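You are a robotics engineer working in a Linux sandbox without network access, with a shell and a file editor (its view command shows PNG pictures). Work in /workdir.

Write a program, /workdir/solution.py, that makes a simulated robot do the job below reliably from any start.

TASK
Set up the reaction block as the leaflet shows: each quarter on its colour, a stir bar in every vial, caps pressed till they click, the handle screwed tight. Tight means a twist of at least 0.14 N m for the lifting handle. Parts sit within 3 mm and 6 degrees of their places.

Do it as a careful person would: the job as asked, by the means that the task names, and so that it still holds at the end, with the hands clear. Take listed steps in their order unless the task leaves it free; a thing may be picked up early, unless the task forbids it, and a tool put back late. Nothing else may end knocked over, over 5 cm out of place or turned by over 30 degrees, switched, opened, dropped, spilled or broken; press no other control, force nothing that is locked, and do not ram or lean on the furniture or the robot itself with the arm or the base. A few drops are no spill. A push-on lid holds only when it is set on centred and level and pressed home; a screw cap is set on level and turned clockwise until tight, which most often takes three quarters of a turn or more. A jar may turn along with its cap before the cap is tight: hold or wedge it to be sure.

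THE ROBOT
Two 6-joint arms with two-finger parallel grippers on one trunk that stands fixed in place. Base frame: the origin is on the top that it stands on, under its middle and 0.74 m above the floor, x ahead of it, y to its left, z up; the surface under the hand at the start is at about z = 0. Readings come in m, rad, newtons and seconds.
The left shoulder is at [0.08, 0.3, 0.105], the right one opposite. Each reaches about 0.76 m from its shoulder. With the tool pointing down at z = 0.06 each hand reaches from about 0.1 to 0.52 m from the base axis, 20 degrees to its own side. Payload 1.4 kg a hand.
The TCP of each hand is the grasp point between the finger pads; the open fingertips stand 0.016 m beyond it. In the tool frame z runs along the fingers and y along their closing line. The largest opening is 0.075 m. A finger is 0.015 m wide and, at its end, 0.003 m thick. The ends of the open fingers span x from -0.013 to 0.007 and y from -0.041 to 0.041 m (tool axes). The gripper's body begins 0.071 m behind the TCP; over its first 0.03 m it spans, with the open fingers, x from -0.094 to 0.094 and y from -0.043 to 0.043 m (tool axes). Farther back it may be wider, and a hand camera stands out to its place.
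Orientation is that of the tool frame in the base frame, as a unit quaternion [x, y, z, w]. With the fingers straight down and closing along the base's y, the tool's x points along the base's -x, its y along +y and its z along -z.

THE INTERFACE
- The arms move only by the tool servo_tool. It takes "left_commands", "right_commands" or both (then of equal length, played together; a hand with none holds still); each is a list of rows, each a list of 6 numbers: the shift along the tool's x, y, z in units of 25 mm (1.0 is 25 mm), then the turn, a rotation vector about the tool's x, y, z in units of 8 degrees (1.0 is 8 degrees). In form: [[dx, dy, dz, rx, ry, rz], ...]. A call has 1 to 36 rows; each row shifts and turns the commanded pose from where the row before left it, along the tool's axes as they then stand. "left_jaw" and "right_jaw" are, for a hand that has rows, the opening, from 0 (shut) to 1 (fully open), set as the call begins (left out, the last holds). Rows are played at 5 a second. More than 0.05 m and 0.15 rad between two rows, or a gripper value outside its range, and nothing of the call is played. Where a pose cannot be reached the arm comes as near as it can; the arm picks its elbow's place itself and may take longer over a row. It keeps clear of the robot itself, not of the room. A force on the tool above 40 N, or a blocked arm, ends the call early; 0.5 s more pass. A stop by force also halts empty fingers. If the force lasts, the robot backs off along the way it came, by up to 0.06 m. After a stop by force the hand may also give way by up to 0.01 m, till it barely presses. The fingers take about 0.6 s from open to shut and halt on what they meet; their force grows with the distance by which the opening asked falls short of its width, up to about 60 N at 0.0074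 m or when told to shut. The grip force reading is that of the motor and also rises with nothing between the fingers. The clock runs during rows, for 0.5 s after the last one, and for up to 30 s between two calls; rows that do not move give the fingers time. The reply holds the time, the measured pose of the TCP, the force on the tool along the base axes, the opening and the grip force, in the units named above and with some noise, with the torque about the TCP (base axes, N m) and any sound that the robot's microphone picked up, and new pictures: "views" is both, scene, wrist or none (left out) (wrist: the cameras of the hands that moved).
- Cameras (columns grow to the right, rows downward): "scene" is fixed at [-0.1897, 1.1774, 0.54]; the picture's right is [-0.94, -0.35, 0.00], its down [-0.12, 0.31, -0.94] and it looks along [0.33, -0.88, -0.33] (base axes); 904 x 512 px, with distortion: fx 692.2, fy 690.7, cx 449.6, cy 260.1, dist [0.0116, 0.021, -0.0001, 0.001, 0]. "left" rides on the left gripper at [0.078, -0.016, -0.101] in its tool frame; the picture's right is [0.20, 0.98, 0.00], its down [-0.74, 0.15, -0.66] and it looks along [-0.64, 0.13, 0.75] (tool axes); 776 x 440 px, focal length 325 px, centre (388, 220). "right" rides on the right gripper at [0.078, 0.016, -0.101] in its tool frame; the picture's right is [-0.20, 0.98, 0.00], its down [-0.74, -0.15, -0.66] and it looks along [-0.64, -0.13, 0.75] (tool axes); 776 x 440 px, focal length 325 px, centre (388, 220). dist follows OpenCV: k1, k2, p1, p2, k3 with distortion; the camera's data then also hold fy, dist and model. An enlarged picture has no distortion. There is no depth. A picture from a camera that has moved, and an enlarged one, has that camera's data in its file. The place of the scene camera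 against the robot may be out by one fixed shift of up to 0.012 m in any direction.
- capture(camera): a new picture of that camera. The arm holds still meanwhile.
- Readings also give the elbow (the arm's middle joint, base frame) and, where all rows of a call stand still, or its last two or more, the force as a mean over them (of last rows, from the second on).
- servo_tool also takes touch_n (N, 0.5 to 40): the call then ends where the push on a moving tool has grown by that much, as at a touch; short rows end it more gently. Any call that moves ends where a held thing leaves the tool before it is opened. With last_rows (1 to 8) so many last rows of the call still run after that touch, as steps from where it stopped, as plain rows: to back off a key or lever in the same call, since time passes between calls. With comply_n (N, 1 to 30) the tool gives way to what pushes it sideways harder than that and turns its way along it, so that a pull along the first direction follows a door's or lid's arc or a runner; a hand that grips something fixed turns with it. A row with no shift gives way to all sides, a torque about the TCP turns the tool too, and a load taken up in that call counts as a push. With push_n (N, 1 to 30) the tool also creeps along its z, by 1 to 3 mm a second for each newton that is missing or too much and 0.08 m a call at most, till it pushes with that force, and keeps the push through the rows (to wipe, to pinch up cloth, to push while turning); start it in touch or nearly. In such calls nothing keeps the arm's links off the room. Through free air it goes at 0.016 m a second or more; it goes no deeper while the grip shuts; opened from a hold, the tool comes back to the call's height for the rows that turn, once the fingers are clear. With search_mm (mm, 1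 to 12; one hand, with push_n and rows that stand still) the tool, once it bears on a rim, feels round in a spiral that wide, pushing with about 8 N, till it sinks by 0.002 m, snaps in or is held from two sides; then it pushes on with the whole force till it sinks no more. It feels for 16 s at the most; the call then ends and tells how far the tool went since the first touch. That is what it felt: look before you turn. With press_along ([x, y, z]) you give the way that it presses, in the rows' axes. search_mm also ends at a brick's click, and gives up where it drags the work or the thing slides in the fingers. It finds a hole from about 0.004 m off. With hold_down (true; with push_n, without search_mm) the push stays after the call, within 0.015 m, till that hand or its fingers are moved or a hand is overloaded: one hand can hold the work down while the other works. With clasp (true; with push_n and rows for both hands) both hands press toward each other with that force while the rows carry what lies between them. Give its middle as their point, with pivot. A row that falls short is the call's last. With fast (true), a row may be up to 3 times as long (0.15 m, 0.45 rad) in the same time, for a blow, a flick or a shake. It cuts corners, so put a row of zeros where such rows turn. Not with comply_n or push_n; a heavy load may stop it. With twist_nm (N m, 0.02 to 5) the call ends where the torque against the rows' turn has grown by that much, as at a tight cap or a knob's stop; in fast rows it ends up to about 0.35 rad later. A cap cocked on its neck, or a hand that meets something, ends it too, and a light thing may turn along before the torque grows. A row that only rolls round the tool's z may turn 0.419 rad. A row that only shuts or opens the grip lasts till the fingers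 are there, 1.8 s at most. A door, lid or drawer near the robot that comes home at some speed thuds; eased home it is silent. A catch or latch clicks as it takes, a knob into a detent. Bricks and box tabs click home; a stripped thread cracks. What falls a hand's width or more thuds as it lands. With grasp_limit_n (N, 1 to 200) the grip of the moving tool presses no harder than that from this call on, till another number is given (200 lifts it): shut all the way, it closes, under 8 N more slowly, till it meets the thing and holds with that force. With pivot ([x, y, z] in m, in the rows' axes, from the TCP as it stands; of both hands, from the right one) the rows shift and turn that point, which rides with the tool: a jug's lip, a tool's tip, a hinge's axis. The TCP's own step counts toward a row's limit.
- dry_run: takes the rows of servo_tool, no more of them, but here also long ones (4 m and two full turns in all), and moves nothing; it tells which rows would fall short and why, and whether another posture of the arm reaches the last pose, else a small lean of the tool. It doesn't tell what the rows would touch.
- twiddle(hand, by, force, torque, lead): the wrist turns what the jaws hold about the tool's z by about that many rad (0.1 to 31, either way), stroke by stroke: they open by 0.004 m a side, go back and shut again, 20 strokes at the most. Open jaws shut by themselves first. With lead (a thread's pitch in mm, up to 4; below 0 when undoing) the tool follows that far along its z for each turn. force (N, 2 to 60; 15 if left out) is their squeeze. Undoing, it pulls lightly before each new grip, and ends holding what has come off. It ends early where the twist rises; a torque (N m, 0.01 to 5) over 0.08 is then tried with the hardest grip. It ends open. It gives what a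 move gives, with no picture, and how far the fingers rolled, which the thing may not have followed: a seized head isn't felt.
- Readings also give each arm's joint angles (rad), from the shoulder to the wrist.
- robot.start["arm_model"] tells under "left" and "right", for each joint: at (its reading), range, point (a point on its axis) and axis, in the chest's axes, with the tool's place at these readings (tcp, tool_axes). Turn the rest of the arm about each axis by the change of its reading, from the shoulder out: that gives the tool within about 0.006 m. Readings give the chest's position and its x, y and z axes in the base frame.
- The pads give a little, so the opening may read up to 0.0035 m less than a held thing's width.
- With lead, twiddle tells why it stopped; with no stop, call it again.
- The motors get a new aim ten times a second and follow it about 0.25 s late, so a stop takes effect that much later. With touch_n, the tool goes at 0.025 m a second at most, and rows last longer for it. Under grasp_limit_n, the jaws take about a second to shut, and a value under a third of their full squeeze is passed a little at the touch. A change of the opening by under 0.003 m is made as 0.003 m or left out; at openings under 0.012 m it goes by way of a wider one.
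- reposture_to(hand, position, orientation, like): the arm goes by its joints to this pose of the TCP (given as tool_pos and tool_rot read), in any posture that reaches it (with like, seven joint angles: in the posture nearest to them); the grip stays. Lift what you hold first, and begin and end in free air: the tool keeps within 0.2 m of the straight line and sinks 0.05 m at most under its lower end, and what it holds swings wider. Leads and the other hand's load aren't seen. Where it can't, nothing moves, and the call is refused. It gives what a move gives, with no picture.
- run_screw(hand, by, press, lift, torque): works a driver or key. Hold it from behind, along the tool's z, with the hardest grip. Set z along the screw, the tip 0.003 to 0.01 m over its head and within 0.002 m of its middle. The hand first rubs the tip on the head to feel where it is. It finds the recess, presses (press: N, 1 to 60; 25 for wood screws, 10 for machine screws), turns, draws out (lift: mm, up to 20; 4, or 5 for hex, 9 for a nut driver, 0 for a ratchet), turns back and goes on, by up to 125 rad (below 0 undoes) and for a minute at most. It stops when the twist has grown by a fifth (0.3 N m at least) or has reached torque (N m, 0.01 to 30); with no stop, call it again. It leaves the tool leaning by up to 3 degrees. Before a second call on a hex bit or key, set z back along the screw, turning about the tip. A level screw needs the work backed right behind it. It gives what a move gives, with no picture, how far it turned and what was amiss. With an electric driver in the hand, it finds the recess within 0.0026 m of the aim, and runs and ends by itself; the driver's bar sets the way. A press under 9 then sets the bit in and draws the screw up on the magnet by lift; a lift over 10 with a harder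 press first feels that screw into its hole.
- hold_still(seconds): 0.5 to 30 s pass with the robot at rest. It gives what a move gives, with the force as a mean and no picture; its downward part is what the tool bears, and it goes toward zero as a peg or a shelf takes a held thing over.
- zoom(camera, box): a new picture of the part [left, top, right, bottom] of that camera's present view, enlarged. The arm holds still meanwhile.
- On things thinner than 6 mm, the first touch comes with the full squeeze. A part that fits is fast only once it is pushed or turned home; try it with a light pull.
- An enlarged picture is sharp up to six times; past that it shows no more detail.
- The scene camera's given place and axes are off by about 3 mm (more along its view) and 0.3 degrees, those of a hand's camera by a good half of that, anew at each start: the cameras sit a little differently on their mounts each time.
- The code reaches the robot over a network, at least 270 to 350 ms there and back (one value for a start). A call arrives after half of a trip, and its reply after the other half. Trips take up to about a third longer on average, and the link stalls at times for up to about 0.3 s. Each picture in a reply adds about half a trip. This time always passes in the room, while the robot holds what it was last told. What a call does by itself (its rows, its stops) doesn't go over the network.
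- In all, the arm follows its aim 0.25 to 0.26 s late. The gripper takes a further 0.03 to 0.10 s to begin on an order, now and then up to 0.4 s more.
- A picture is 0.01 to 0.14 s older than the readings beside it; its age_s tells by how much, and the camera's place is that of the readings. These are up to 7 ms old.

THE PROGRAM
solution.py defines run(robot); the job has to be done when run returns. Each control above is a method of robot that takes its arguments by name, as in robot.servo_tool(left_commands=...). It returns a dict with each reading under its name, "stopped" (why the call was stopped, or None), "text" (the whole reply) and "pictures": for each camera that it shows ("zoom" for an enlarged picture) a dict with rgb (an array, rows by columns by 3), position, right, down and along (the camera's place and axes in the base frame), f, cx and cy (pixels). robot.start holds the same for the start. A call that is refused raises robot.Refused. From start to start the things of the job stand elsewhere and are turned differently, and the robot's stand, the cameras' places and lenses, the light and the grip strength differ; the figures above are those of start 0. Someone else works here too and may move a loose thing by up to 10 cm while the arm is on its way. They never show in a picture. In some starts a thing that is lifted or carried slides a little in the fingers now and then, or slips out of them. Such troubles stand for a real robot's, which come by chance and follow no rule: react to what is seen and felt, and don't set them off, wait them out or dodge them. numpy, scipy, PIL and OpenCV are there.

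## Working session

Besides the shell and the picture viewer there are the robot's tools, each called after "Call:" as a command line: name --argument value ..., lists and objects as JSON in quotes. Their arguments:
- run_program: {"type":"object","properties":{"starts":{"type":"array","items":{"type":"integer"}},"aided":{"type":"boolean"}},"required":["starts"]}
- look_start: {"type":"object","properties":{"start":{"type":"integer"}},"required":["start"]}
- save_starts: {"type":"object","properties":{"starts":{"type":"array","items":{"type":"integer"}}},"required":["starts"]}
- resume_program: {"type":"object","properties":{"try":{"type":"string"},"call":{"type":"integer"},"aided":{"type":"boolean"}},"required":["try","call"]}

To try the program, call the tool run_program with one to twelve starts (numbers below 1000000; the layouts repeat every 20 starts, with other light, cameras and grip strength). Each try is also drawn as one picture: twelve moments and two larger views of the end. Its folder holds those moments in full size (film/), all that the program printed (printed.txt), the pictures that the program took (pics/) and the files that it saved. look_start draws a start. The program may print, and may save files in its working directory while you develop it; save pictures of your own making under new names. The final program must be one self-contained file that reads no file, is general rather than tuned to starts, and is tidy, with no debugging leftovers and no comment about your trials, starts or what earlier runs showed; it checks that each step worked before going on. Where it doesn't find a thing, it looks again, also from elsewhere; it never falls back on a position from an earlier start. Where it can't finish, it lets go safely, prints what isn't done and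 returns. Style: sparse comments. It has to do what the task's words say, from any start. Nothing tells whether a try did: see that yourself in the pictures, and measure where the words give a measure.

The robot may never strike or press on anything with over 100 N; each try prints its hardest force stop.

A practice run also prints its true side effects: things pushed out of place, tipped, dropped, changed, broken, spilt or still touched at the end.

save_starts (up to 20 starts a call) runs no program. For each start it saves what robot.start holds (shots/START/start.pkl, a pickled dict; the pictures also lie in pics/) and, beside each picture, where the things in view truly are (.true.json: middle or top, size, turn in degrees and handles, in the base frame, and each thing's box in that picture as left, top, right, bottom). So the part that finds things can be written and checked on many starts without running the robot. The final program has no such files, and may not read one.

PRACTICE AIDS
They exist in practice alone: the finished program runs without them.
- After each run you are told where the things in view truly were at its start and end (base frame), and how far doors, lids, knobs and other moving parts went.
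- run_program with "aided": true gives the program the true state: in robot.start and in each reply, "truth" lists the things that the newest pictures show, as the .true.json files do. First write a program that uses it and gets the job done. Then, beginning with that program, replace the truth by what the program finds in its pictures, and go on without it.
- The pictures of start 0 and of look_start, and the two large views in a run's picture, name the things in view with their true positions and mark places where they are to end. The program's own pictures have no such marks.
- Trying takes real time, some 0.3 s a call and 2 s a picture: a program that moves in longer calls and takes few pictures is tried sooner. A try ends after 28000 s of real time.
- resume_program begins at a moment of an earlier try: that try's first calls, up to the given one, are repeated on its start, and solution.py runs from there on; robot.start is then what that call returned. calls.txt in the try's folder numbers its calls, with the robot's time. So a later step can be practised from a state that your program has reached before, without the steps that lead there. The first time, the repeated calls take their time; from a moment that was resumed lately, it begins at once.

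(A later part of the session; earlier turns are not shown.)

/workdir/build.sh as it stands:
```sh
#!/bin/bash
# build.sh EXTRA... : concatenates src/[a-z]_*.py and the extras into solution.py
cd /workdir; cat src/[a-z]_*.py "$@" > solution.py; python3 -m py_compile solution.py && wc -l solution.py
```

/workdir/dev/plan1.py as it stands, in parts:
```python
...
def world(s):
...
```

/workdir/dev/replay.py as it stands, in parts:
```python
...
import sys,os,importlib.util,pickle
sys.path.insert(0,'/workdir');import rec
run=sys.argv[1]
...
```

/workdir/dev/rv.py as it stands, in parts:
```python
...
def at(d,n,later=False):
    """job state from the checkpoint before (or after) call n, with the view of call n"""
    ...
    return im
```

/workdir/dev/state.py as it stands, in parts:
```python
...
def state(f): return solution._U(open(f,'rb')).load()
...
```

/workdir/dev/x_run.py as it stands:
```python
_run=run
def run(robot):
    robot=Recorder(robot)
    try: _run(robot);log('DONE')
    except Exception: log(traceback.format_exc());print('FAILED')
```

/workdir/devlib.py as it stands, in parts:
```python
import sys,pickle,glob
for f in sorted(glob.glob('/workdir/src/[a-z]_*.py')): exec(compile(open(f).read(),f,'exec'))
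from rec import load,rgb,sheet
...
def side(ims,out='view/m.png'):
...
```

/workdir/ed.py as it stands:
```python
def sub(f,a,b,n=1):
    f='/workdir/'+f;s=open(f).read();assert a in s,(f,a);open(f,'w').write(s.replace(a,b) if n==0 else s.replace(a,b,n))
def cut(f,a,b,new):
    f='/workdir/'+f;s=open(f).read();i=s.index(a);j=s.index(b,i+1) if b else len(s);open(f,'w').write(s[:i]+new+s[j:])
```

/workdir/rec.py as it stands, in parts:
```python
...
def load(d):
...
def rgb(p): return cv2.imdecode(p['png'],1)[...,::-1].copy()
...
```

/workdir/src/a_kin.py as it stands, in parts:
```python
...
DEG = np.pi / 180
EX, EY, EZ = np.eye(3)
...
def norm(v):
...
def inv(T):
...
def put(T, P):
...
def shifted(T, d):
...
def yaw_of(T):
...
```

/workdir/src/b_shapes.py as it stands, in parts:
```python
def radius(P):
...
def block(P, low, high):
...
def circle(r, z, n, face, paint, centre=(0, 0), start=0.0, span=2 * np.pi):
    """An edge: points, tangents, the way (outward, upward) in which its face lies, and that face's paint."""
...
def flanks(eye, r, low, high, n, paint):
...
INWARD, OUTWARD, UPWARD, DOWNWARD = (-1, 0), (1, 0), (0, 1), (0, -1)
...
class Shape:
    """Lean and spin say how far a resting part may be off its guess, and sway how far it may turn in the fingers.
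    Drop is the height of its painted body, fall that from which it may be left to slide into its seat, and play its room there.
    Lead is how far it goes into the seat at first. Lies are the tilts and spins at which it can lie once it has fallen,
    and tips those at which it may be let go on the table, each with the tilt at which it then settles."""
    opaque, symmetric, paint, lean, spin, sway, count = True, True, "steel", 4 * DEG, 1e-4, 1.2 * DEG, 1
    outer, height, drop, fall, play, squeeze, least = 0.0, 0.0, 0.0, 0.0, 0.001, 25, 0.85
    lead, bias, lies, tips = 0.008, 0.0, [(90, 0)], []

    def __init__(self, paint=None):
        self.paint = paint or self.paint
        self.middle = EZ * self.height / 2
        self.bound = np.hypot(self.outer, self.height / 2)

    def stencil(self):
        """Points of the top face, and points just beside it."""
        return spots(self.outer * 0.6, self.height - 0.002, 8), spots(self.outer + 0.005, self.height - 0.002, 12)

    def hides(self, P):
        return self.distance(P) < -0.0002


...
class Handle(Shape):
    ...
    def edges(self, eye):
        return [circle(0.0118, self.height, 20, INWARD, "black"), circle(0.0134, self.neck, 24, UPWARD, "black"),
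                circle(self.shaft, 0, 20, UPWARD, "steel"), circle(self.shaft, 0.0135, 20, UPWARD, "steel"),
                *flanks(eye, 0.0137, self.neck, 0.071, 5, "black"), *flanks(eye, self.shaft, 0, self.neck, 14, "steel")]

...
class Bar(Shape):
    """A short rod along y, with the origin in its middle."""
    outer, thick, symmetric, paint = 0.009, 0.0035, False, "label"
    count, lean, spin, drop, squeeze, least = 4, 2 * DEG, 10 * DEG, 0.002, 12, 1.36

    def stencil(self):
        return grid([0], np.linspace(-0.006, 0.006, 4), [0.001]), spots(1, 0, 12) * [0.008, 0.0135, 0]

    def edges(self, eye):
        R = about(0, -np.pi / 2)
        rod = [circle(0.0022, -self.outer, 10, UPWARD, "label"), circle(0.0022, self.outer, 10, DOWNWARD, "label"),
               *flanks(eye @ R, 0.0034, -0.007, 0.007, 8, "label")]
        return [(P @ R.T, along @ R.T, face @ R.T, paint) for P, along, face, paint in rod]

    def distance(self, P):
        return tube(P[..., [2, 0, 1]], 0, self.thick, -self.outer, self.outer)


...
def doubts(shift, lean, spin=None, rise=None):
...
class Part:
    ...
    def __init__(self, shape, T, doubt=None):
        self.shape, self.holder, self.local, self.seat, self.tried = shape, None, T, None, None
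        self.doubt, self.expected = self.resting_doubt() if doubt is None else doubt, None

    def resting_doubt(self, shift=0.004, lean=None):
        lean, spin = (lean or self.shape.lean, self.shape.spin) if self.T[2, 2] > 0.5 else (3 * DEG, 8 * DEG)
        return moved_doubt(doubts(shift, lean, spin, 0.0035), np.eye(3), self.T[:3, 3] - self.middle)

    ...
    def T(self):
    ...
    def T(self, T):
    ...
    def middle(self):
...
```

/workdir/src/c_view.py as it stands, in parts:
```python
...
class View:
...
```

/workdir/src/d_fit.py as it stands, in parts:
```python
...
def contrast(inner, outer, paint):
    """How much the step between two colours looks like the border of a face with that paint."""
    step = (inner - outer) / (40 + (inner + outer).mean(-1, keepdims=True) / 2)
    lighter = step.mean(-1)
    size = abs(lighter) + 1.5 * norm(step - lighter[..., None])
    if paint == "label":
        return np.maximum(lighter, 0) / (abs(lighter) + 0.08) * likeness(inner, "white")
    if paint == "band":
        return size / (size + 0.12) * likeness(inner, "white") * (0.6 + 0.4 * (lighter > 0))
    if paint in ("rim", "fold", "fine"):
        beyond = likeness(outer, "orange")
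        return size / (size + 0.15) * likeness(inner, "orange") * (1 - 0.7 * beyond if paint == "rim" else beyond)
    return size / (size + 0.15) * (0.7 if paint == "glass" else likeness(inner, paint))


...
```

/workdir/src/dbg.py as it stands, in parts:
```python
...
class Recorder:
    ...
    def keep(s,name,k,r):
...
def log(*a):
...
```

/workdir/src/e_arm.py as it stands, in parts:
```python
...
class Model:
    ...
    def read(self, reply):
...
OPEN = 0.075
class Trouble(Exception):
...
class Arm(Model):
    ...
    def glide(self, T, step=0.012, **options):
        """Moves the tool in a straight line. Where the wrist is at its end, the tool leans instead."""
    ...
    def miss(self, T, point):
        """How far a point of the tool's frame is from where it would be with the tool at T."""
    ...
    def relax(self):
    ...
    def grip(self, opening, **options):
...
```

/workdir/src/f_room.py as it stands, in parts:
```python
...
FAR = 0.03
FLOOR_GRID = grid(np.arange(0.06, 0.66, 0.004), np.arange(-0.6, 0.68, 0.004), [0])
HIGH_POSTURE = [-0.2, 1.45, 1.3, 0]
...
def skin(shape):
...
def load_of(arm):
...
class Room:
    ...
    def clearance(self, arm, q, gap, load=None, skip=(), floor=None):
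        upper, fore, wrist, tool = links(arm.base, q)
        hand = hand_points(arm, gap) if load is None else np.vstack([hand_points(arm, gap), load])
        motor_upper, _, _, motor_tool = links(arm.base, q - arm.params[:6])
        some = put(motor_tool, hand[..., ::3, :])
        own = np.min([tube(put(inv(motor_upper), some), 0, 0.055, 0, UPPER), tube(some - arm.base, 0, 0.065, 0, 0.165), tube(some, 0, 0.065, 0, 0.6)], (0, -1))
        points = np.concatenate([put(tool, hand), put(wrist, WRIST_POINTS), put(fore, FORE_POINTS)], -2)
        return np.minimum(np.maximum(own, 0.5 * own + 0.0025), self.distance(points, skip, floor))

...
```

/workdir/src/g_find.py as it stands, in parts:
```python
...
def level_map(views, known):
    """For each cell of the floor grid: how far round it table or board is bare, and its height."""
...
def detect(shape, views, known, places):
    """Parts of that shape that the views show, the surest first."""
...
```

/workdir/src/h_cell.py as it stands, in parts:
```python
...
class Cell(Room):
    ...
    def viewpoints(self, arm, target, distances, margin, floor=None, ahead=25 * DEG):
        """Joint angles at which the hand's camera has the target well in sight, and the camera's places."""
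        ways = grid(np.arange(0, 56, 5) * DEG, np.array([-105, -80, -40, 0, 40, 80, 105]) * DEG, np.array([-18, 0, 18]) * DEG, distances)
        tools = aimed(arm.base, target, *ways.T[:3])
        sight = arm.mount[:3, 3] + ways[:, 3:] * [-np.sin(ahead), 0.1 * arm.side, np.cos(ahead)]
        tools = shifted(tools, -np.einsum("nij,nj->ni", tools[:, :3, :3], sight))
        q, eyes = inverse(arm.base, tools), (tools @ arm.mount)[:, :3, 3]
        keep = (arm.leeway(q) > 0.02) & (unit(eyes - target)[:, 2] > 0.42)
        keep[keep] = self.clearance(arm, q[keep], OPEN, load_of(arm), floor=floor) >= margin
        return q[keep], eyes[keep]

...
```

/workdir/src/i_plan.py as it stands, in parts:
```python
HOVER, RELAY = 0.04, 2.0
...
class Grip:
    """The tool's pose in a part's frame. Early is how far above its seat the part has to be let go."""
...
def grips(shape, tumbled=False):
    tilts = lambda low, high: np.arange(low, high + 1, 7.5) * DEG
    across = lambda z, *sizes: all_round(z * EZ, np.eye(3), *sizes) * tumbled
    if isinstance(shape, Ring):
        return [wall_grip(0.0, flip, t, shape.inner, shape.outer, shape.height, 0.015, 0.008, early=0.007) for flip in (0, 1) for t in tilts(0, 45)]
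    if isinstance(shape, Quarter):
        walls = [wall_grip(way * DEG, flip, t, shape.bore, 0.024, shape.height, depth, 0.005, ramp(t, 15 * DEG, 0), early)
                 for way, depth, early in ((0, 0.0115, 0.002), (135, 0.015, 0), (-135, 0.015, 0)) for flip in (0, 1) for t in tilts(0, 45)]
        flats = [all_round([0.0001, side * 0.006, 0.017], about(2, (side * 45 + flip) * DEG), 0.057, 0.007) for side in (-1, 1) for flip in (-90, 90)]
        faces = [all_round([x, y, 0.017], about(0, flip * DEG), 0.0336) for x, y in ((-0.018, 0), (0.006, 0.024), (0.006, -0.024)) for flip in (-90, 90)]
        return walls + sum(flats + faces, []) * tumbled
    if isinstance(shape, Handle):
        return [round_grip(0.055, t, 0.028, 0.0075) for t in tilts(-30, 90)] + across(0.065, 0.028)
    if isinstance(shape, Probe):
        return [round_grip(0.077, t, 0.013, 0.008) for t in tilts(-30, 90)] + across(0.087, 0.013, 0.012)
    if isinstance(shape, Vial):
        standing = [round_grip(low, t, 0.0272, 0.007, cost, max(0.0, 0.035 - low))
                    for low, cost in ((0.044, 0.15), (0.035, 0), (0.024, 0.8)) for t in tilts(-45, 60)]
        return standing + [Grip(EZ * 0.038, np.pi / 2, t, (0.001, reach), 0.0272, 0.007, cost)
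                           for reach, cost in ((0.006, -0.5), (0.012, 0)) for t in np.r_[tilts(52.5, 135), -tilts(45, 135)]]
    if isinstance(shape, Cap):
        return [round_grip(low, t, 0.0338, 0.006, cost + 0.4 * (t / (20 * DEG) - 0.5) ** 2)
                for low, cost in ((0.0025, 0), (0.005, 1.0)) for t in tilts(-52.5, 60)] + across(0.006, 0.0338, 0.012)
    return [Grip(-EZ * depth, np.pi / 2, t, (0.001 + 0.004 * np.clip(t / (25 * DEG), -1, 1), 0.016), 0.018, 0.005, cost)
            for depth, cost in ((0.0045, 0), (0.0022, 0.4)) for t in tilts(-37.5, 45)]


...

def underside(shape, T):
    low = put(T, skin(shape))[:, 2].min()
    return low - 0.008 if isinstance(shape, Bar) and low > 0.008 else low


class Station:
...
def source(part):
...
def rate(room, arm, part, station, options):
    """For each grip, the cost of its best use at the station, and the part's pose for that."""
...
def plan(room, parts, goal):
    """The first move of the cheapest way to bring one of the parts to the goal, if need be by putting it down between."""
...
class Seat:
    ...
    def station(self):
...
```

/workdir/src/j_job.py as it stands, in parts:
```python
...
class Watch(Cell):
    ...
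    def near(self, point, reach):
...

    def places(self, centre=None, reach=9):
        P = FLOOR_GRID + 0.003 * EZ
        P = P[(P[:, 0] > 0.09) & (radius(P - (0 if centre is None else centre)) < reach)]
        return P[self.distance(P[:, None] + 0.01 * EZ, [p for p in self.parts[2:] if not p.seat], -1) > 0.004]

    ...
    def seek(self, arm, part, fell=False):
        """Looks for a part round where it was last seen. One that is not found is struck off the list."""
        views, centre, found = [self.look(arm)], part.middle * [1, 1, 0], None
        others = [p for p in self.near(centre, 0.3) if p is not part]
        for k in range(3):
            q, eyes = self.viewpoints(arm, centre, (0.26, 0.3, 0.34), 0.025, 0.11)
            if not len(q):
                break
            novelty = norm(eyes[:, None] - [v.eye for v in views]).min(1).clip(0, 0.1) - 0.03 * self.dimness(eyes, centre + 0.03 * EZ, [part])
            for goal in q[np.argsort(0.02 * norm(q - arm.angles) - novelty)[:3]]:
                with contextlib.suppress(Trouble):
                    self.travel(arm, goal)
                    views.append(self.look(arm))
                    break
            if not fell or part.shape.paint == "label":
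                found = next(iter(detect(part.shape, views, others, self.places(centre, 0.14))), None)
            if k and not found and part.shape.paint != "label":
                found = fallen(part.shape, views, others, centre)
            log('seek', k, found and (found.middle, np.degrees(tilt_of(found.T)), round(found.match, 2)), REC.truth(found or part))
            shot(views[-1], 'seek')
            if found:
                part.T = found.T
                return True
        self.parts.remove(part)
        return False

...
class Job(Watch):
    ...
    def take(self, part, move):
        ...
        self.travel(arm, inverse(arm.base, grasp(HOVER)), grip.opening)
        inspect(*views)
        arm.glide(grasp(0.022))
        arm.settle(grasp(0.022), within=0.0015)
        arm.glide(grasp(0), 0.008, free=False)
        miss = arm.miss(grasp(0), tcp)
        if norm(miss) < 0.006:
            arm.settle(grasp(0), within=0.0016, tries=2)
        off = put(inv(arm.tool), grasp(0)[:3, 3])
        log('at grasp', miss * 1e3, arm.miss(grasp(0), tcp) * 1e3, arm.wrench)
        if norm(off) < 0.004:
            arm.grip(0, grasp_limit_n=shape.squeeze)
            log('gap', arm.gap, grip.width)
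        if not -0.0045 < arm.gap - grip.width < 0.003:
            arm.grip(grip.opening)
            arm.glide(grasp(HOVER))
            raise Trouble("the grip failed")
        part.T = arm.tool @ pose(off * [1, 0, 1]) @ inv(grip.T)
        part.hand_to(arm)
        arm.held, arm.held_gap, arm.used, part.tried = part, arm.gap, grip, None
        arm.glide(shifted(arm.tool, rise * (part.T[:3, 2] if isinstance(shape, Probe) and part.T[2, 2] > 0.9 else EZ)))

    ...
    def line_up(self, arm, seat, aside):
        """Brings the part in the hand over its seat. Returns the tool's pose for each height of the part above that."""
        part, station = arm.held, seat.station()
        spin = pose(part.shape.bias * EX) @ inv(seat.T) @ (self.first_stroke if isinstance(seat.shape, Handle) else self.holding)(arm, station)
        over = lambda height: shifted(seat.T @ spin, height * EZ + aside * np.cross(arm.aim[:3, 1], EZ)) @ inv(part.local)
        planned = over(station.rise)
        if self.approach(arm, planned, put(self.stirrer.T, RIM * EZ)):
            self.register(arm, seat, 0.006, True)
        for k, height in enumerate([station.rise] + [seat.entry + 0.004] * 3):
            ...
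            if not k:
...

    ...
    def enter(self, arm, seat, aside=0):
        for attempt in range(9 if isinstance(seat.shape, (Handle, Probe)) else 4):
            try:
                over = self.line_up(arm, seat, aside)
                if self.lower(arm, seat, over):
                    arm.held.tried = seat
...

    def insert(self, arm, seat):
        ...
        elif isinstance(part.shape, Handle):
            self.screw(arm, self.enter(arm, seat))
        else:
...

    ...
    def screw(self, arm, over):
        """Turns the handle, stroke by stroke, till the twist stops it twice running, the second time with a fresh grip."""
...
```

```bash
cd /workdir; cat > /tmp/e1.py <<'E'
import sys; sys.path.insert(0,'/workdir')
from ed import *
B,D,F,G,H,I,J=['/workdir/src/'+n+'.py' for n in 'b_shapes d_fit f_room g_find h_cell i_plan j_job'.split()]
# viewpoints
sub(H,"""        keep[keep] = self.clearance(arm, q[keep], OPEN, load_of(arm), floor=floor) >= margin
""","""        for gap in (0, OPEN):
            keep[keep] = self.clearance(arm, q[keep], gap, load_of(arm), floor=floor) >= margin
""")
# own body
sub(F,"some = put(motor_tool, hand[..., ::3, :])","some = put(motor_tool, hand)")
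sub(F,"np.arange(0.06, 0.66, 0.004)","np.arange(-0.02, 0.66, 0.004)")
# bar
sub(B,"""    outer, thick, symmetric, paint = 0.009, 0.0035, False, "label"
    count, lean, spin, drop, squeeze, least = 4, 2 * DEG, 10 * DEG, 0.002, 12, 1.36
""","""    outer, thick, symmetric, paint = 0.009, 0.0037, False, "label"
    count, lean, spin, rise, drop, squeeze, least = 4, 2 * DEG, 10 * DEG, 0.0012, 0.002, 12, 1.36
""")
sub(B,"""        rod = [circle(0.0022, -self.outer, 10, UPWARD, "label"), circle(0.0022, self.outer, 10, DOWNWARD, "label"),
               *flanks(eye @ R, 0.0034, -0.007, 0.007, 8, "label")]
""","""        rod = [circle(0.0025, -self.outer, 10, UPWARD, "label"), circle(0.0025, self.outer, 10, DOWNWARD, "label"),
               *flanks(eye @ R, self.thick, -0.0065, 0.0065, 8, "label")]
""")
sub(B,"""Lean and spin say how far a resting part may be off its guess""","""Lean, spin and rise say how far a resting part may be off its guess""")
sub(B,"""    opaque, symmetric, paint, lean, spin, sway, count = True, True, "steel", 4 * DEG, 1e-4, 1.2 * DEG, 1
""","""    opaque, symmetric, paint, lean, spin, rise, sway, count = True, True, "steel", 4 * DEG, 1e-4, 0.0035, 1.2 * DEG, 1
""")
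sub(B,"doubts(shift, lean, spin, 0.0035)","doubts(shift, lean, spin, rise or self.shape.rise)")
sub(B,"def resting_doubt(self, shift=0.004, lean=None):","def resting_doubt(self, shift=0.004, lean=None, rise=None):")
sub(B,"self.resting_doubt() if doubt is None","self.resting_doubt(rise=Shape.rise) if doubt is None")
sub(I,"""    return [Grip(-EZ * depth, np.pi / 2, t, (0.001 + 0.004 * np.clip(t / (25 * DEG), -1, 1), 0.016), 0.018, 0.005, cost)
            for depth, cost in ((0.0045, 0), (0.0022, 0.4)) for t in tilts(-37.5, 45)]
""","""    return [Grip(-0.0048 * EZ, np.pi / 2, t, (0.001 + 0.004 * np.clip(t / (25 * DEG), -1, 1), 0.016), 0.018, 0.005, 0) for t in tilts(-37.5, 45)]
""")
sub(I,"""def underside(shape, T):
    low = put(T, skin(shape))[:, 2].min()
    return low - 0.008 if isinstance(shape, Bar) and low > 0.008 else low
""","""def underside(shape, T):
    \"\"\"How low the fingers may go beside the part. A stir bar may lie on a small block.\"\"\"
    low = put(T, skin(shape))[:, 2].min()
    return low - (0.008 if low > 0.009 else 0.002) * isinstance(shape, Bar)
""")
sub(I,"""        return standing + [Grip(EZ * 0.038, np.pi / 2, t, (0.001, reach), 0.0272, 0.007, cost)
                           for reach, cost in ((0.006, -0.5), (0.012, 0)) for t in np.r_[tilts(52.5, 135), -tilts(45, 135)]]
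""","""        return standing + [Grip(EZ * z, np.pi / 2, t, (0.001, reach), 0.0272, 0.007, cost)
                           for z, reach, cost in ((0.043, 0.0065, -0.5), (0.039, 0.011, 0.3)) for t in np.r_[tilts(52.5, 135), -tilts(45, 135)]]
""")
# shiny
sub(B,"""circle(self.shaft, 0, 20, UPWARD, "steel"), circle(self.shaft, 0.0135, 20, UPWARD, "steel"),""","""circle(self.shaft, 0, 20, UPWARD, "shiny"), circle(self.shaft, 0.0135, 20, UPWARD, "shiny"),""")
sub(B,"""*flanks(eye, self.shaft, 0, self.neck, 14, "steel")""","""*flanks(eye, self.shaft, 0, self.neck, 14, "shiny")""")
s=open(B).read().replace('"glass"','"shiny"');open(B,'w').write(s)
sub(D,'paint == "glass"','paint == "shiny"')
# places
sub(J,"""        P = P[(P[:, 0] > 0.09) & (radius(P - (0 if centre is None else centre)) < reach)]
""","""        P = P[P[:, 0] > 0.09 if centre is None else radius(P - centre) < 0.16]
""")
sub(J,"def places(self, centre=None, reach=9):","def places(self, centre=None):")
sub(J,"self.places(centre, 0.14)","self.places(centre)")
# take
sub(J,"""        off = put(inv(arm.tool), grasp(0)[:3, 3])
        log('at grasp', miss * 1e3, arm.miss(grasp(0), tcp) * 1e3, arm.wrench)
        if norm(off) < 0.004:
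""","""        log('at grasp', miss * 1e3, arm.miss(grasp(0), tcp) * 1e3, arm.wrench)
        if 0.0025 < arm.miss(grasp(0), tcp)[2] < 0.008:
            # The fingertips have met the ground, so the part lies higher than it seemed.
            part.T = shifted(part.T, (arm.miss(grasp(0), tcp)[2] - 0.002) * EZ)
            arm.relax()
        off = put(inv(arm.tool), grasp(0)[:3, 3])
        if norm(off) < 0.004:
""")
sub(J,"""            arm.grip(grip.opening)
            arm.glide(grasp(HOVER))
            raise Trouble("the grip failed")
""","""            part.T = shifted(part.T, -0.004 * EZ * (arm.gap < grip.width))
            arm.grip(grip.opening)
            arm.glide(grasp(HOVER))
            raise Trouble("the grip failed")
""")
# aim offsets
sub(J,"""        over = lambda height: shifted(seat.T @ spin, height * EZ + aside * np.cross(arm.aim[:3, 1], EZ)) @ inv(part.local)
""","""        offset = aside.real * np.cross(arm.aim[:3, 1], EZ) + aside.imag * arm.aim[:3, 1] * [1, 1, 0]
        over = lambda height: shifted(seat.T @ spin, height * EZ + offset) @ inv(part.local)
""")
sub(J,"""        for attempt in range(9 if isinstance(seat.shape, (Handle, Probe)) else 4):
            try:
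                over = self.line_up(arm, seat, aside)
""","""        \"\"\"Brings the part into its seat. Each new attempt aims a little otherwise: ahead of the hand, or (imaginary) to its side.\"\"\"
        for attempt, shift in enumerate([0, 1, -1, 1j, -1j, 0, 2, 1 + 1j, 1 - 1j][:9 if isinstance(seat.shape, (Handle, Probe)) else 4]):
            try:
                over = self.line_up(arm, seat, aside + 0.0009 * shift)
""")
sub(J,"self.screw(arm, self.enter(arm, seat))","self.screw(arm, self.enter(arm, seat, 0.001))")
E
python3 /tmp/e1.py && ./build.sh src/dbg.py dev/x_run.py; cat dev/replay.py; cat dev/find1.py; cat dev/plan1.py
```

```text
"""replay.py RUN starts... : replays the run with its own solution.py; saves the job state at each picture into look/"""
import sys,os,importlib.util,pickle
sys.path.insert(0,'/workdir');import rec
run=sys.argv[1]
for s in sys.argv[2:]:
    d=f'/workdir/runs/{run}_start{s}'
    spec=importlib.util.spec_from_file_location('solution',d+'/solution.py');S=importlib.util.module_from_spec(spec);sys.modules['solution']=S;spec.loader.exec_module(S)
    f=open(d+'/rec.pkl','rb');os.makedirs(d+'/look',exist_ok=True)
    def nxt():
        n,name,k,r,pics=pickle.load(f);r=dict(r);r['pictures']={c:dict(p,rgb=rec.rgb(p)) for c,p in pics.items()};return n,name,k,r
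    class Fake(S.Recorder):
        def __init__(s):
            s.n=0;s.clock=0;s.start=nxt()[3];s.Refused=KeyError;S.REC=s
        def __getattr__(s,name):
            def g(**k):
                s.n,nm,kk,r=nxt()
                assert nm==name,(s.n,nm,name)
                if r.get('truth') and r['pictures']: s.true=r['truth']
                return r
            return g
    S.log=S.shot=S.checkpoint=lambda *a:None
    robot=Fake();c=S.Job(robot);look=S.Cell.look
    def spy(self,arm,points=None):
        v=look(self,arm,points)
        if hasattr(self,'level'):
            fr=[x.function for x in __import__('inspect').stack()[1:3]];tag=fr[1] if fr[0] in('look_at_seat','look_down') else fr[0]
            keep=self.views,self.level;self.views,self.level=[],None
            caller=sys._getframe(2 if fr[0] in('look_at_seat','look_down') else 1).f_locals
            extra={k:caller[k] for k in('seat','part','reach') if k in caller}
            with open(d+'/look/%04d_%s.pkl'%(robot.n,tag),'wb') as o: S._P(o).dump((self,extra))
            self.views,self.level=keep
        return v
    S.Cell.look=spy
    try: c.work();print(s,'ok',robot.n,flush=True)
    except Exception as e: print(s,'diverged',robot.n,repr(e)[:100],flush=True)
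from data import *
import time
KINDS=[('ring',Ring()),*[(c+' q',Quarter(c)) for c in QUADRANT],('handle',Handle()),('cap',Cap()),('probe',Probe()),('glass',Vial()),('bar',Bar())]
for s in (map(int,sys.argv[1:]) if sys.argv[1:] else range(20)):
    c,truth,G=data(s)
    t0=time.time();lf=find_leaflet(c.views,c.stirrer)
    out='%2d '%s;known=[c.stirrer]
    c.parts.append(lf);keep=[]
    places=grid(np.arange(.1,.64,.004),np.arange(-.58,.66,.004),[.003]);places=places[c.distance(places[:,None]+EZ*.01,floor=-1)>.005]
    for nm,sh in KINDS:
        g=detect(sh,c.views,known,places);T=[t for t in truth if nm in t['name'] and 'board' not in t['name']]
        out+='|%s '%nm[:3];hit=set()
        for p in g[:sh.count+1]:
            d=[radius(p.middle-t['p']) for t in T]+[9];k=int(np.argmin(d))
            ok=d[k]<.022 and k not in hit and (T[k]['tilt']>45)==(p.T[2,2]<.5)
            if ok: hit.add(k)
            out+=('%.0f/%.0f ' if ok else '(%.0f/%.0f) ')%(100*p.score,100*p.match)
        if len(hit)<len(T): out+='MISS '
        if len(T)<sh.count: out+='?%d '%(sh.count-len(T))
        known+=g[:sh.count];keep+=[(nm,p.T) for p in g[:sh.count]]
    pickle.dump((lf.T,keep),open(rundir(s)+'/found.pkl','wb'))
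    print(out,'t%.0f'%(time.time()-t0),flush=True)
from data import *
import time
def world(s):
    c,truth,G=data(s);lf,keep=pickle.load(open(rundir(s)+'/found.pkl','rb'));c.parts.append(Part(Leaflet(),lf));c.ground=.012;c.steps=S=leaflet_steps(c.stirrer);L=list(S.values())
    KINDS=dict([('ring',L[0][0].shape),*[(x.shape.paint+' q',x.shape) for x in L[1]],('handle',L[2][0].shape),('cap',L[5][0].shape),('probe',L[6][0].shape),('glass',L[3][0].shape),('bar',L[4][0].shape)])
    P=[Part(KINDS[n],T) for n,T in keep];c.parts+=P;c.level=level_map(c.views,[c.stirrer]+[p for p in P if p.shape.paint!="label"]);return c,P
if __name__=='__main__':
  for s in map(int,sys.argv[1:]):
    c,P=world(s);out='%2d'%s;t0=time.time()
    for nm,seats in list(c.steps.items())[:int(os.environ.get("N",9))]:
        seats=list(seats);out+=' |'+nm.split()[-1][:2]
        while seats:
            seat=hardest(c,seats);seats.remove(seat);goal=seat.station();cand=[p for p in P if p.shape is seat.shape and not p.seat];out+=' '
            for k in range(6):
                p,m=plan(c,cand,goal);cand=[p]
                if not np.isfinite(m.cost): out+='INF';break
                arm=m.arm;out+=arm.name[0]+('%.1f'%m.cost if k==0 else '')
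                park=stance(arm,*PARK);g=m.grip;T=m.source@g.T
                if c.route(arm,inverse(arm.base,shifted(T,m.source[:3,:3]@g.back*HOVER)),g.opening,park) is None: out+='!a'
                D=rate(c,arm,p,m.station,[g])[1][0];c.parts.remove(p);arm.held=p;p.local=inv(g.T)
                if c.route(arm,inverse(arm.base,shifted(D@g.T,m.station.rise*EZ)),g.width,inverse(arm.base,shifted(T,.036*EZ))) is None: out+='!b'
                arm.held=None;c.parts.append(p);p.T=D if m.station.final else m.station.after.poses[0]
                if m.station is goal: break
            p.T=goal.poses[0] if nm!='stir bars' else shifted(goal.poses[0],-.063*EZ);p.seat=seat;seat.part=p
    print(out,'t%.0f'%(time.time()-t0),flush=True)Traceback (most recent call last):
  File "/tmp/e1.py", line 5, in <module>
    sub(H,"""        keep[keep] = self.clearance(arm, q[keep], OPEN, load_of(arm), floor=floor) >= margin
    ~~~^^^^^^^^^^^^^^^^^^^^^^^^^^^^^^^^^^^^^^^^^^^^^^^^^^^^^^^^^^^^^^^^^^^^^^^^^^^^^^^^^^^^^^^^^^^^^^^^^^
    ""","""        for gap in (0, OPEN):
    ^^^^^^^^^^^^^^^^^^^^^^^^^^^^^^^^^^^^
                keep[keep] = self.clearance(arm, q[keep], gap, load_of(arm), floor=floor) >= margin
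                ^^^^^^^^^^^^^^^^^^^^^^^^^^^^^^^^^^^^^^^^^^^^^^^^^^^^^^^^^^^^^^^^^^^^^^^^^^^^^^^^^^^
    """)
    ^^^^
  File "/workdir/ed.py", line 2, in sub
    f='/workdir/'+f;s=open(f).read();assert a in s,(f,a);open(f,'w').write(s.replace(a,b) if n==0 else s.replace(a,b,n))
                      ~~~~^^^
FileNotFoundError: [Errno 2] No such file or directory: '/workdir//workdir/src/h_cell.py'
```

```bash
cd /workdir; sed -i "s#'/workdir/src/'+n#'src/'+n#; s#open(B)#open('/workdir/'+B)#; s#open(B,'w')#open('/workdir/'+B,'w')#" /tmp/e1.py; python3 /tmp/e1.py && ./build.sh src/dbg.py dev/x_run.py; cat dev/data.py | head -40; cat > dev/bar2.py <<'E'
"""re-detect the bars in the first survey of recorded runs"""
from rv import *
import sys,re
np.set_printoptions(precision=1,suppress=True,linewidth=200)
for s in sys.argv[2:]:
    d=f'../runs/{sys.argv[1]}_start{s}';fs=sorted(glob.glob(d+'/state/*.pkl'));c=state(fs[0]);V=[]
    for r in rec.load(d)[:60]:
        if 'left_tool_pos' in r[3]:
            for a in c.arms: a.read(r[3])
        if r[1]=='capture' and len(V)<16:
            p=dict(next(iter(r[4].values())));p['rgb']=rec.rgb(p);V.append(View(p,c.arms[r[2]['camera']=='right']))
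    old=[p for p in c.parts if isinstance(p.shape,Bar)];c.parts=[p for p in c.parts if p not in old]
    Bar.least=1.0
    g=detect(Bar(),V,[p for p in c.parts if not isinstance(p.shape,Leaflet)],c.places())
    print(s,'old',['%.2f'%p.score for p in old],'new',['%.2f/%.2f z%.0f%s'%(p.score,p.match,p.middle[2]*1e3,'' if any(radius(p.middle-o.middle)<.01 for o in old) else ' %s'%(p.middle[:2]*1e3)) for p in g],flush=True)
E
cd dev; python3 bar2.py 016 20 21 23 25 32 33 34 35 36 37 38 39
```

```text
2438 solution.py
import sys;sys.path.insert(0,'/workdir')
from devlib import *
import os
def rundir(s): return sorted(glob.glob(f'/workdir/runs/0[01][089]_start{s}'))[-1]
def prepare(s):
    d=rundir(s);V,T=views(d,cal=False);arms=[V[2].arm,V[18].arm]
    p=Part(Stirrer(),pickle.load(open(d+'/cal.pkl','rb'))[1],doubts(1e-7,1e-7));S=[]
    for n,v in V.items():
        if n>32 and not(s==15 and n<39) and measure_camera(v,p): S.append(sighting(v,p))
    r=calibrate(arms,p,S);r=calibrate(arms,p,S);print(s,r,[a.params[18:21]*1e3 for a in arms],np.degrees(arms[0].params[21:]))
    pickle.dump(([a.params for a in arms],p.T),open(d+'/cal2.pkl','wb'))
def data(s):
    d=rundir(s);R=load(d)
    class Fake: start=start_of(R)
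    c=Cell(Fake);P,T=pickle.load(open(d+'/cal2.pkl','rb'));truth={}
    for a,p in zip(c.arms,P): a.params=p
    c.stirrer=Part(Stirrer(),T,doubts(1e-7,1e-7));c.parts=[c.stirrer]
    for n,name,k,r,pics in R:
        if 'left_tool_pos' in r:
            for a in c.arms: a.read(r)
        for t in r.get('truth',[]): truth[t['name'],tuple(np.round(t['centre'],2)) if 'stirrer' not in t['name'] else 0]=t
        if name=='capture' and n<=32:
            h=k['camera'];v=View(dict(pics[h],rgb=rgb(pics[h])),c.arms[h=='right']);v.n=n;c.views.append(v)
    truth=list(truth.values());t=[t for t in truth if 'stirrer' in t['name']][0];m=np.array(t['centre'])+0.022*heading(np.radians(t['yaw']+90));m[2]=0
    G=T@inv(pose(m,about(2,np.radians(t['yaw']+90))))
    for t in truth: t['p']=put(G,np.array(t['centre']))
    return c,truth,G
if __name__=='__main__':
    for s in range(20): prepare(s)
20 old ['1.61', '1.49', '1.46', '1.46'] new ['1.63/0.86 z19', '1.58/0.88 z19', '1.56/0.90 z18', '1.53/0.77 z16', '1.03/0.51 z13 [ 157.4 -468.7]']
21 old ['1.74', '1.71', '1.68', '1.66'] new ['1.75/0.88 z14', '1.71/0.88 z14', '1.68/0.81 z14', '1.67/0.82 z14', '1.11/0.59 z14 [256.4 625.1]']
23 old ['1.70', '1.66', '1.48', '1.45'] new ['1.70/0.88 z16', '1.68/0.89 z17', '1.49/0.82 z20', '1.44/0.86 z20']
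25 old ['1.68', '1.65', '1.59', '1.58'] new ['1.65/0.85 z17', '1.63/0.83 z17', '1.60/0.81 z17', '1.57/0.82 z17']
32 old ['1.78', '1.75', '1.69', '1.55'] new ['1.74/0.91 z16', '1.74/0.86 z15', '1.66/0.85 z17', '1.61/0.89 z17', '1.03/0.47 z16 [440.2 -96.8]']
33 old ['1.73', '1.71', '1.68', '1.68'] new ['1.74/0.88 z15', '1.72/0.86 z16', '1.70/0.84 z16', '1.68/0.85 z15', '1.06/0.55 z15 [ 227.4 -388.7]', '1.05/0.45 z14 [ 432.  -254.7]', '1.04/0.56 z15 [ 226.7 -434.7]']
34 old ['1.75', '1.73', '1.69', '1.65'] new ['1.80/0.90 z14', '1.75/0.87 z13', '1.73/0.85 z15', '1.65/0.82 z15', '1.16/0.56 z13 [237.4 575.1]', '1.04/0.43 z13 [ 427.9 -282.9]']
35 old ['1.43', '1.37'] new ['1.56/0.75 z18', '1.48/0.73 z19', '1.45/0.82 z19 [ 186.3 -201.3]']
36 old ['1.77', '1.72', '1.68', '1.65'] new ['1.74/0.87 z15', '1.71/0.86 z16', '1.68/0.85 z16', '1.64/0.86 z17']
37 old ['1.69', '1.67', '1.64', '1.50'] new ['1.71/0.89 z19', '1.68/0.85 z17', '1.63/0.82 z17', '1.51/0.85 z19']
38 old ['1.73', '1.69', '1.67', '1.66'] new ['1.72/0.85 z14', '1.65/0.86 z13', '1.65/0.84 z14', '1.64/0.83 z14', '1.02/0.51 z15 [ 437.2 -214. ]']
39 old ['1.68', '1.64', '1.63', '1.52'] new ['1.69/0.85 z18', '1.67/0.84 z16', '1.65/0.88 z16', '1.52/0.70 z16', '1.14/0.44 z17 [ 393.3 -205.9]']
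```

```bash
cd /workdir; sed -i 's/0.0012, 0.002, 12, 1.36/0.0012, 0.002, 12, 1.3/' src/b_shapes.py; ./build.sh src/dbg.py dev/x_run.py; cd dev; cat > t23.py <<'E'
from rv import *
np.set_printoptions(precision=3,suppress=True,linewidth=200)
d='../runs/016_start23'
V=[at(d,n)[2] for n in (354,356,358,360)];c=at(d,356)[0]
for v in V: v.arm=c.arms[1]
p=min([p for p in c.parts if isinstance(p.shape,Vial)],key=lambda p:norm(p.middle-[.143,-.07,0]))
ctr=np.array([.113,-.024,0]);others=[o for o in c.near(ctr,.3) if o is not p]
for k in (2,3,4):
    g=detect(p.shape,V[:k],others,c.places(ctr));print(k,[(x.middle,round(x.score,2),round(x.match,2),x.T[:3,2]) for x in g])
p.T=g[0].T;c.level=level_map(V,[c.stirrer])
seat=[s for s in c.steps['vials'] if not s.part][0]
part,m=plan(c,[p],seat.station());print(m.cost,m.arm.name,m.station.final,m.station.poses[0][:3,3])
E
python3 t23.py
```

```text
2438 solution.py
2 [(array([ 0.043, -0.049,  0.018]), np.float64(0.85), np.float64(0.55), array([-0.263,  0.965, -0.003]))]
3 [(array([ 0.043, -0.05 ,  0.018]), np.float64(0.86), np.float64(0.5), array([-0.265,  0.964, -0.026]))]
4 [(array([ 0.049, -0.072,  0.017]), np.float64(1.12), np.float64(0.56), array([-0.277,  0.961,  0.021]))]
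inf left True [0.317 0.043 0.078]
```

```bash
cd /workdir/dev; (timeout 570 python3 plan1.py 0 1 2 3 4 5 6 > /tmp/p0.txt 2>&1 &  timeout 570 python3 plan1.py 15 18 19 9 10 11 12 > /tmp/p1.txt 2>&1; wait); cat /tmp/p0.txt /tmp/p1.txt
```

```text
 0 |ri l1.8 |qu l1.1 l2.6 l1.8 l4.2l |ha l0.5 |vi l1.7 r1.4 r0.9 r1.1 |ba l1.6 r1.5 r2.3 r2.4 |ca l1.0 r2.2 r2.4 r8.4r |pr r0.7 t76
 1 |ri l1.8 |qu l3.0 l2.4 l1.9 l4.1l |ha l0.6 |vi l1.5 l1.1 r1.7 l2.5 |ba l1.6 l2.5 l1.6 r1.1 |ca l2.9 r3.6 r3.1l r1.5 |pr l0.8 t68
 2 |ri l1.8 |qu l1.1 l1.7 l1.8 l1.7 |ha l0.5 |vi l2.1 l1.7 r1.8 r0.9 |ba l1.3 l1.2 r2.1 r1.2 |ca l1.8 l1.5 l1.0 r1.5 |pr l0.5 t63
 3 |ri l1.8 |qu l0.9 l2.1 l1.8 l4.2l |ha l0.5 |vi l1.3 r1.7 r3.2 l8.2lr |ba l1.1 l1.3 r1.1 r2.3 |ca l2.1 r3.0 r2.6 r1.0 |pr l0.9 t108
 4 |ri l1.8 |qu l3.0 l2.7 l1.9 l4.1l |ha l0.6 |vi r2.8 r1.5 r1.4 r5.7l |ba l1.5 r2.1 r1.1 r2.0 |ca l3.0 r3.2 r2.9 r1.0 |pr r0.9 t93
 5 |ri l1.8 |qu l1.1 l1.3 l4.1l l4.3l |ha l0.7 |vi l2.3 r1.7 r1.6 r6.1l |ba l1.4 r2.6 INF r1.1 |ca r3.1 l1.3 r2.6 r1.6 |pr r1.1 t71
 6 |ri l1.8 |qu l0.9 l1.9 l4.2l l1.8 |ha l0.7 |vi l2.3 l1.2 r1.4 r0.9 |ba l1.6 l1.2 r2.1 r1.2 |ca l2.8 l1.9 r3.1 r1.1 |pr l0.9 t64
15 |ri l1.8 |qu l1.1 r1.3 l1.9 l1.8 |ha l0.6 |vi l1.5 r1.6 r1.2 r6.5r |ba l1.9 r1.6 r2.8 r2.5 |ca l1.1 r2.3 r1.9 r1.0 |pr r0.7 t86
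18 |ri l1.9 |qu l1.1 l1.3 l1.9 l1.7 |ha l0.5 |vi l1.8 l1.2 r2.3 r1.1 |ba l1.8 l1.2 l2.1 r1.3 |ca l2.8 r3.7 r3.2l r2.3 |pr l0.6 t60
19 |ri l1.8 |qu l1.2 r1.0 l1.9 l4.0l |ha l0.7 |vi r1.7 l1.4 r0.9 r6.7r |ba r2.0 r1.3 r1.1 r0.9 |ca r1.7 r1.8 r1.7 r7.8 |pr r0.6 t110
 9 |ri l1.8 |qu l0.9 l1.8 l1.9 l3.5 |ha l0.5 |vi l2.5 l1.6 r1.7 r6.7r |ba l1.7 l1.2 r2.8 r1.1 |ca l2.9 r3.7 l3.0 r1.5 |pr l0.8 t85
10 |ri l1.8 |qu l0.8 l1.7 l1.9 l1.7 |ha l0.5 |vi l2.3 r3.0l r4.1 r5.7l |ba l1.8 l1.2 l2.2 r1.3 |ca l2.9 l2.3 l2.2 r2.1 |pr l0.7 t93
11 |ri l1.8 |qu l0.9 l2.7 l4.2l l1.7 |ha l0.5 |vi l1.9 r1.4 r1.3 r3.2 |ba l1.4 r1.4 l1.2 r1.1 |ca l3.0 l2.3 r2.5 r1.0 |pr l0.8 t74
```

```bash
cd /workdir/dev; grep -h "PLAN Bar" ../runs/016_start{25,35,20}/log.txt | cut -c1-130; cat > bar3.py <<'E'
from plan1 import *
np.set_printoptions(precision=2,suppress=True,linewidth=220)
for s in range(20):
    c,P=world(s)
    for p in P:
        if isinstance(p.shape,Bar) and radius(p.middle-c.arms[1].base)<.17:
            G=grips(p.shape);arm=c.arms[1]
            cost=rate(c,arm,p,source(p),G)[0]
            print(s,p.middle*1e3,'yaw %.0f'%np.degrees(yaw_of(p.T)),cost)
E
python3 bar3.py
```

```text
[404 897 cpu64] PLAN Bar label 1.5371 left [ 295.283 -130.076   17.351] tilt 30.0  [385.018  51.088 144.81 ]
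[429 942 cpu68] PLAN Bar label 2.2939 right [ 296.903 -200.244   16.898] tilt 37.5  [331.396  51.747 145.648]
[460 992 cpu70] PLAN Bar label 2.4159 right [ 300.394 -340.671   16.618] tilt 22.5  [386.947   0.52  144.803]
[481 1026 cpu72] PLAN Bar label 0.9047 right [ 298.558 -270.579   16.857] tilt 30.0  [333.279  -1.728 145.643]
[372 857 cpu71] PLAN Bar label 7.5551 right [ 185.823 -270.556   17.833] tilt 22.5 relay [ 312.  -184.     9.5]
[389 886 cpu72] PLAN Bar label 2.4075 left [ 312.  -184.     9.5] tilt 22.5  [241.531  55.733 148.119]
[394 899 cpu72] PLAN Bar label 6.7043 right [ 316.858 -181.946    5.334] tilt 7.5 relay [360.    0.    3.5]
[399 913 cpu73] PLAN Bar label 6.9475 right [ 315.64  -180.471    7.687] tilt 0.0 relay [360.    0.    3.5]
[416 938 cpu74] PLAN Bar label 4.0956 left [360.    0.    3.5] tilt 7.5 relay [260.  484.    3.5]
[434 975 cpu74] PLAN Bar label 1.5383 left [260.  484.    3.5] tilt 15.0  [241.531  55.733 148.119]
[453 1005 cpu77] PLAN Bar label 7.3851 right [ 188.143 -341.385   19.044] tilt 30.0 relay [ 312.  -184.     9.5]
[471 1038 cpu77] PLAN Bar label 2.5079 right [ 312.  -184.     9.5] tilt 15.0  [190.499  49.156 148.53 ]
[524 1152 cpu85] PLAN Bar label 1.1214 right [ 186.184 -200.671   12.379] tilt 30.0  [196.077  -3.64  148.562]
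[583 1263 cpu89] PLAN Bar label 0.9492 right [ 185.336 -130.099   15.311] tilt 22.5  [248.287   3.247 148.141]
[369 843 cpu60] PLAN Bar label 1.4359 left [ 193.648 -136.681   18.622] tilt 15.0  [277.791  47.35  146.653]
[394 896 cpu64] PLAN Bar label 1.502 right [ 193.243 -206.606   19.149] tilt 22.5  [225.296  47.877 147.005]
[420 951 cpu68] PLAN Bar label 1.978 right [ 192.602 -277.135   16.594] tilt 30.0  [278.551  -4.828 146.77 ]
[447 993 cpu70] PLAN Bar label 2.6749 right [ 192.525 -347.641   19.028] tilt 30.0  [225.983  -5.088 147.124]
[457 1010 cpu71] PLAN Bar label 3.6958 right [ 191.427 -345.694   25.605] tilt 30.0  [225.983  -5.088 147.124]
[494 1079 cpu73] PLAN Bar label 5.3993 right [ 189.875 -330.441   11.481] tilt 7.5 relay [ 300.  -156.     9.5]
[502 1092 cpu74] PLAN Bar label 6.3176 right [ 190.415 -329.654    9.696] tilt 7.5 relay [ 300.  -156.     9.5]
[510 1103 cpu74] PLAN Bar label 6.902 right [ 188.606 -329.37    10.675] tilt 7.5 relay [ 300.  -156.     9.5]
[520 1117 cpu75] PLAN Bar label 7.999 right [ 188.942 -328.89    10.946] tilt 0.0 relay [ 300.  -156.     9.5]
[528 1129 cpu76] PLAN Bar label 8.7689 right [ 191.829 -330.498    9.462] tilt 0.0 relay [ 300.  -156.     9.5]
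[537 1141 cpu76] PLAN Bar label 9.7352 right [ 189.422 -330.199    9.103] tilt 0.0 relay [ 300.  -156.     9.5]
[539 1142 cpu77] PLAN Bar label inf left [ 189.779 -329.504    7.822] tilt 37.5  [225.983  -5.088 147.124]
0 [ 193.33 -205.38   17.53] yaw 1 [3.68 0.89 0.23 0.07 0.06 0.05 0.07 0.1  0.13 0.87  inf  inf]
0 [ 193.52 -276.53   17.27] yaw -0 [3.54 0.84 1.2   inf  inf  inf  inf  inf  inf  inf  inf  inf]
0 [ 193.62 -345.7    16.96] yaw 2 [inf inf inf inf inf inf inf inf inf inf inf inf]
15 [ 186.3  -270.15   14.96] yaw 1 [ inf 1.3  1.78  inf  inf  inf  inf  inf  inf  inf  inf  inf]
15 [ 186.29 -199.94   15.82] yaw 1 [ inf  inf  inf 0.96 0.08 0.05 0.07 0.1  0.14 0.62  inf  inf]
15 [ 186.72 -341.22   14.93] yaw 2 [2.92 1.77  inf  inf  inf  inf  inf  inf  inf  inf  inf  inf]
17 [ 218.91 -353.24   16.9 ] yaw -2 [2.24 0.36 0.08 0.04 0.03 0.49  inf  inf  inf  inf  inf  inf]
17 [ 221.37 -283.71   16.23] yaw -3 [2.81 0.49 0.07 0.03 0.02 0.19 1.58  inf  inf  inf  inf  inf]
19 [ 224.1  -256.22   16.38] yaw 0 [ inf  inf 0.87 0.07 0.02 0.02 0.29  inf  inf  inf  inf  inf]
19 [ 222.78 -327.18   16.59] yaw -1 [2.07 0.41 0.09 0.03 0.01 0.67  inf  inf  inf  inf  inf  inf]
```

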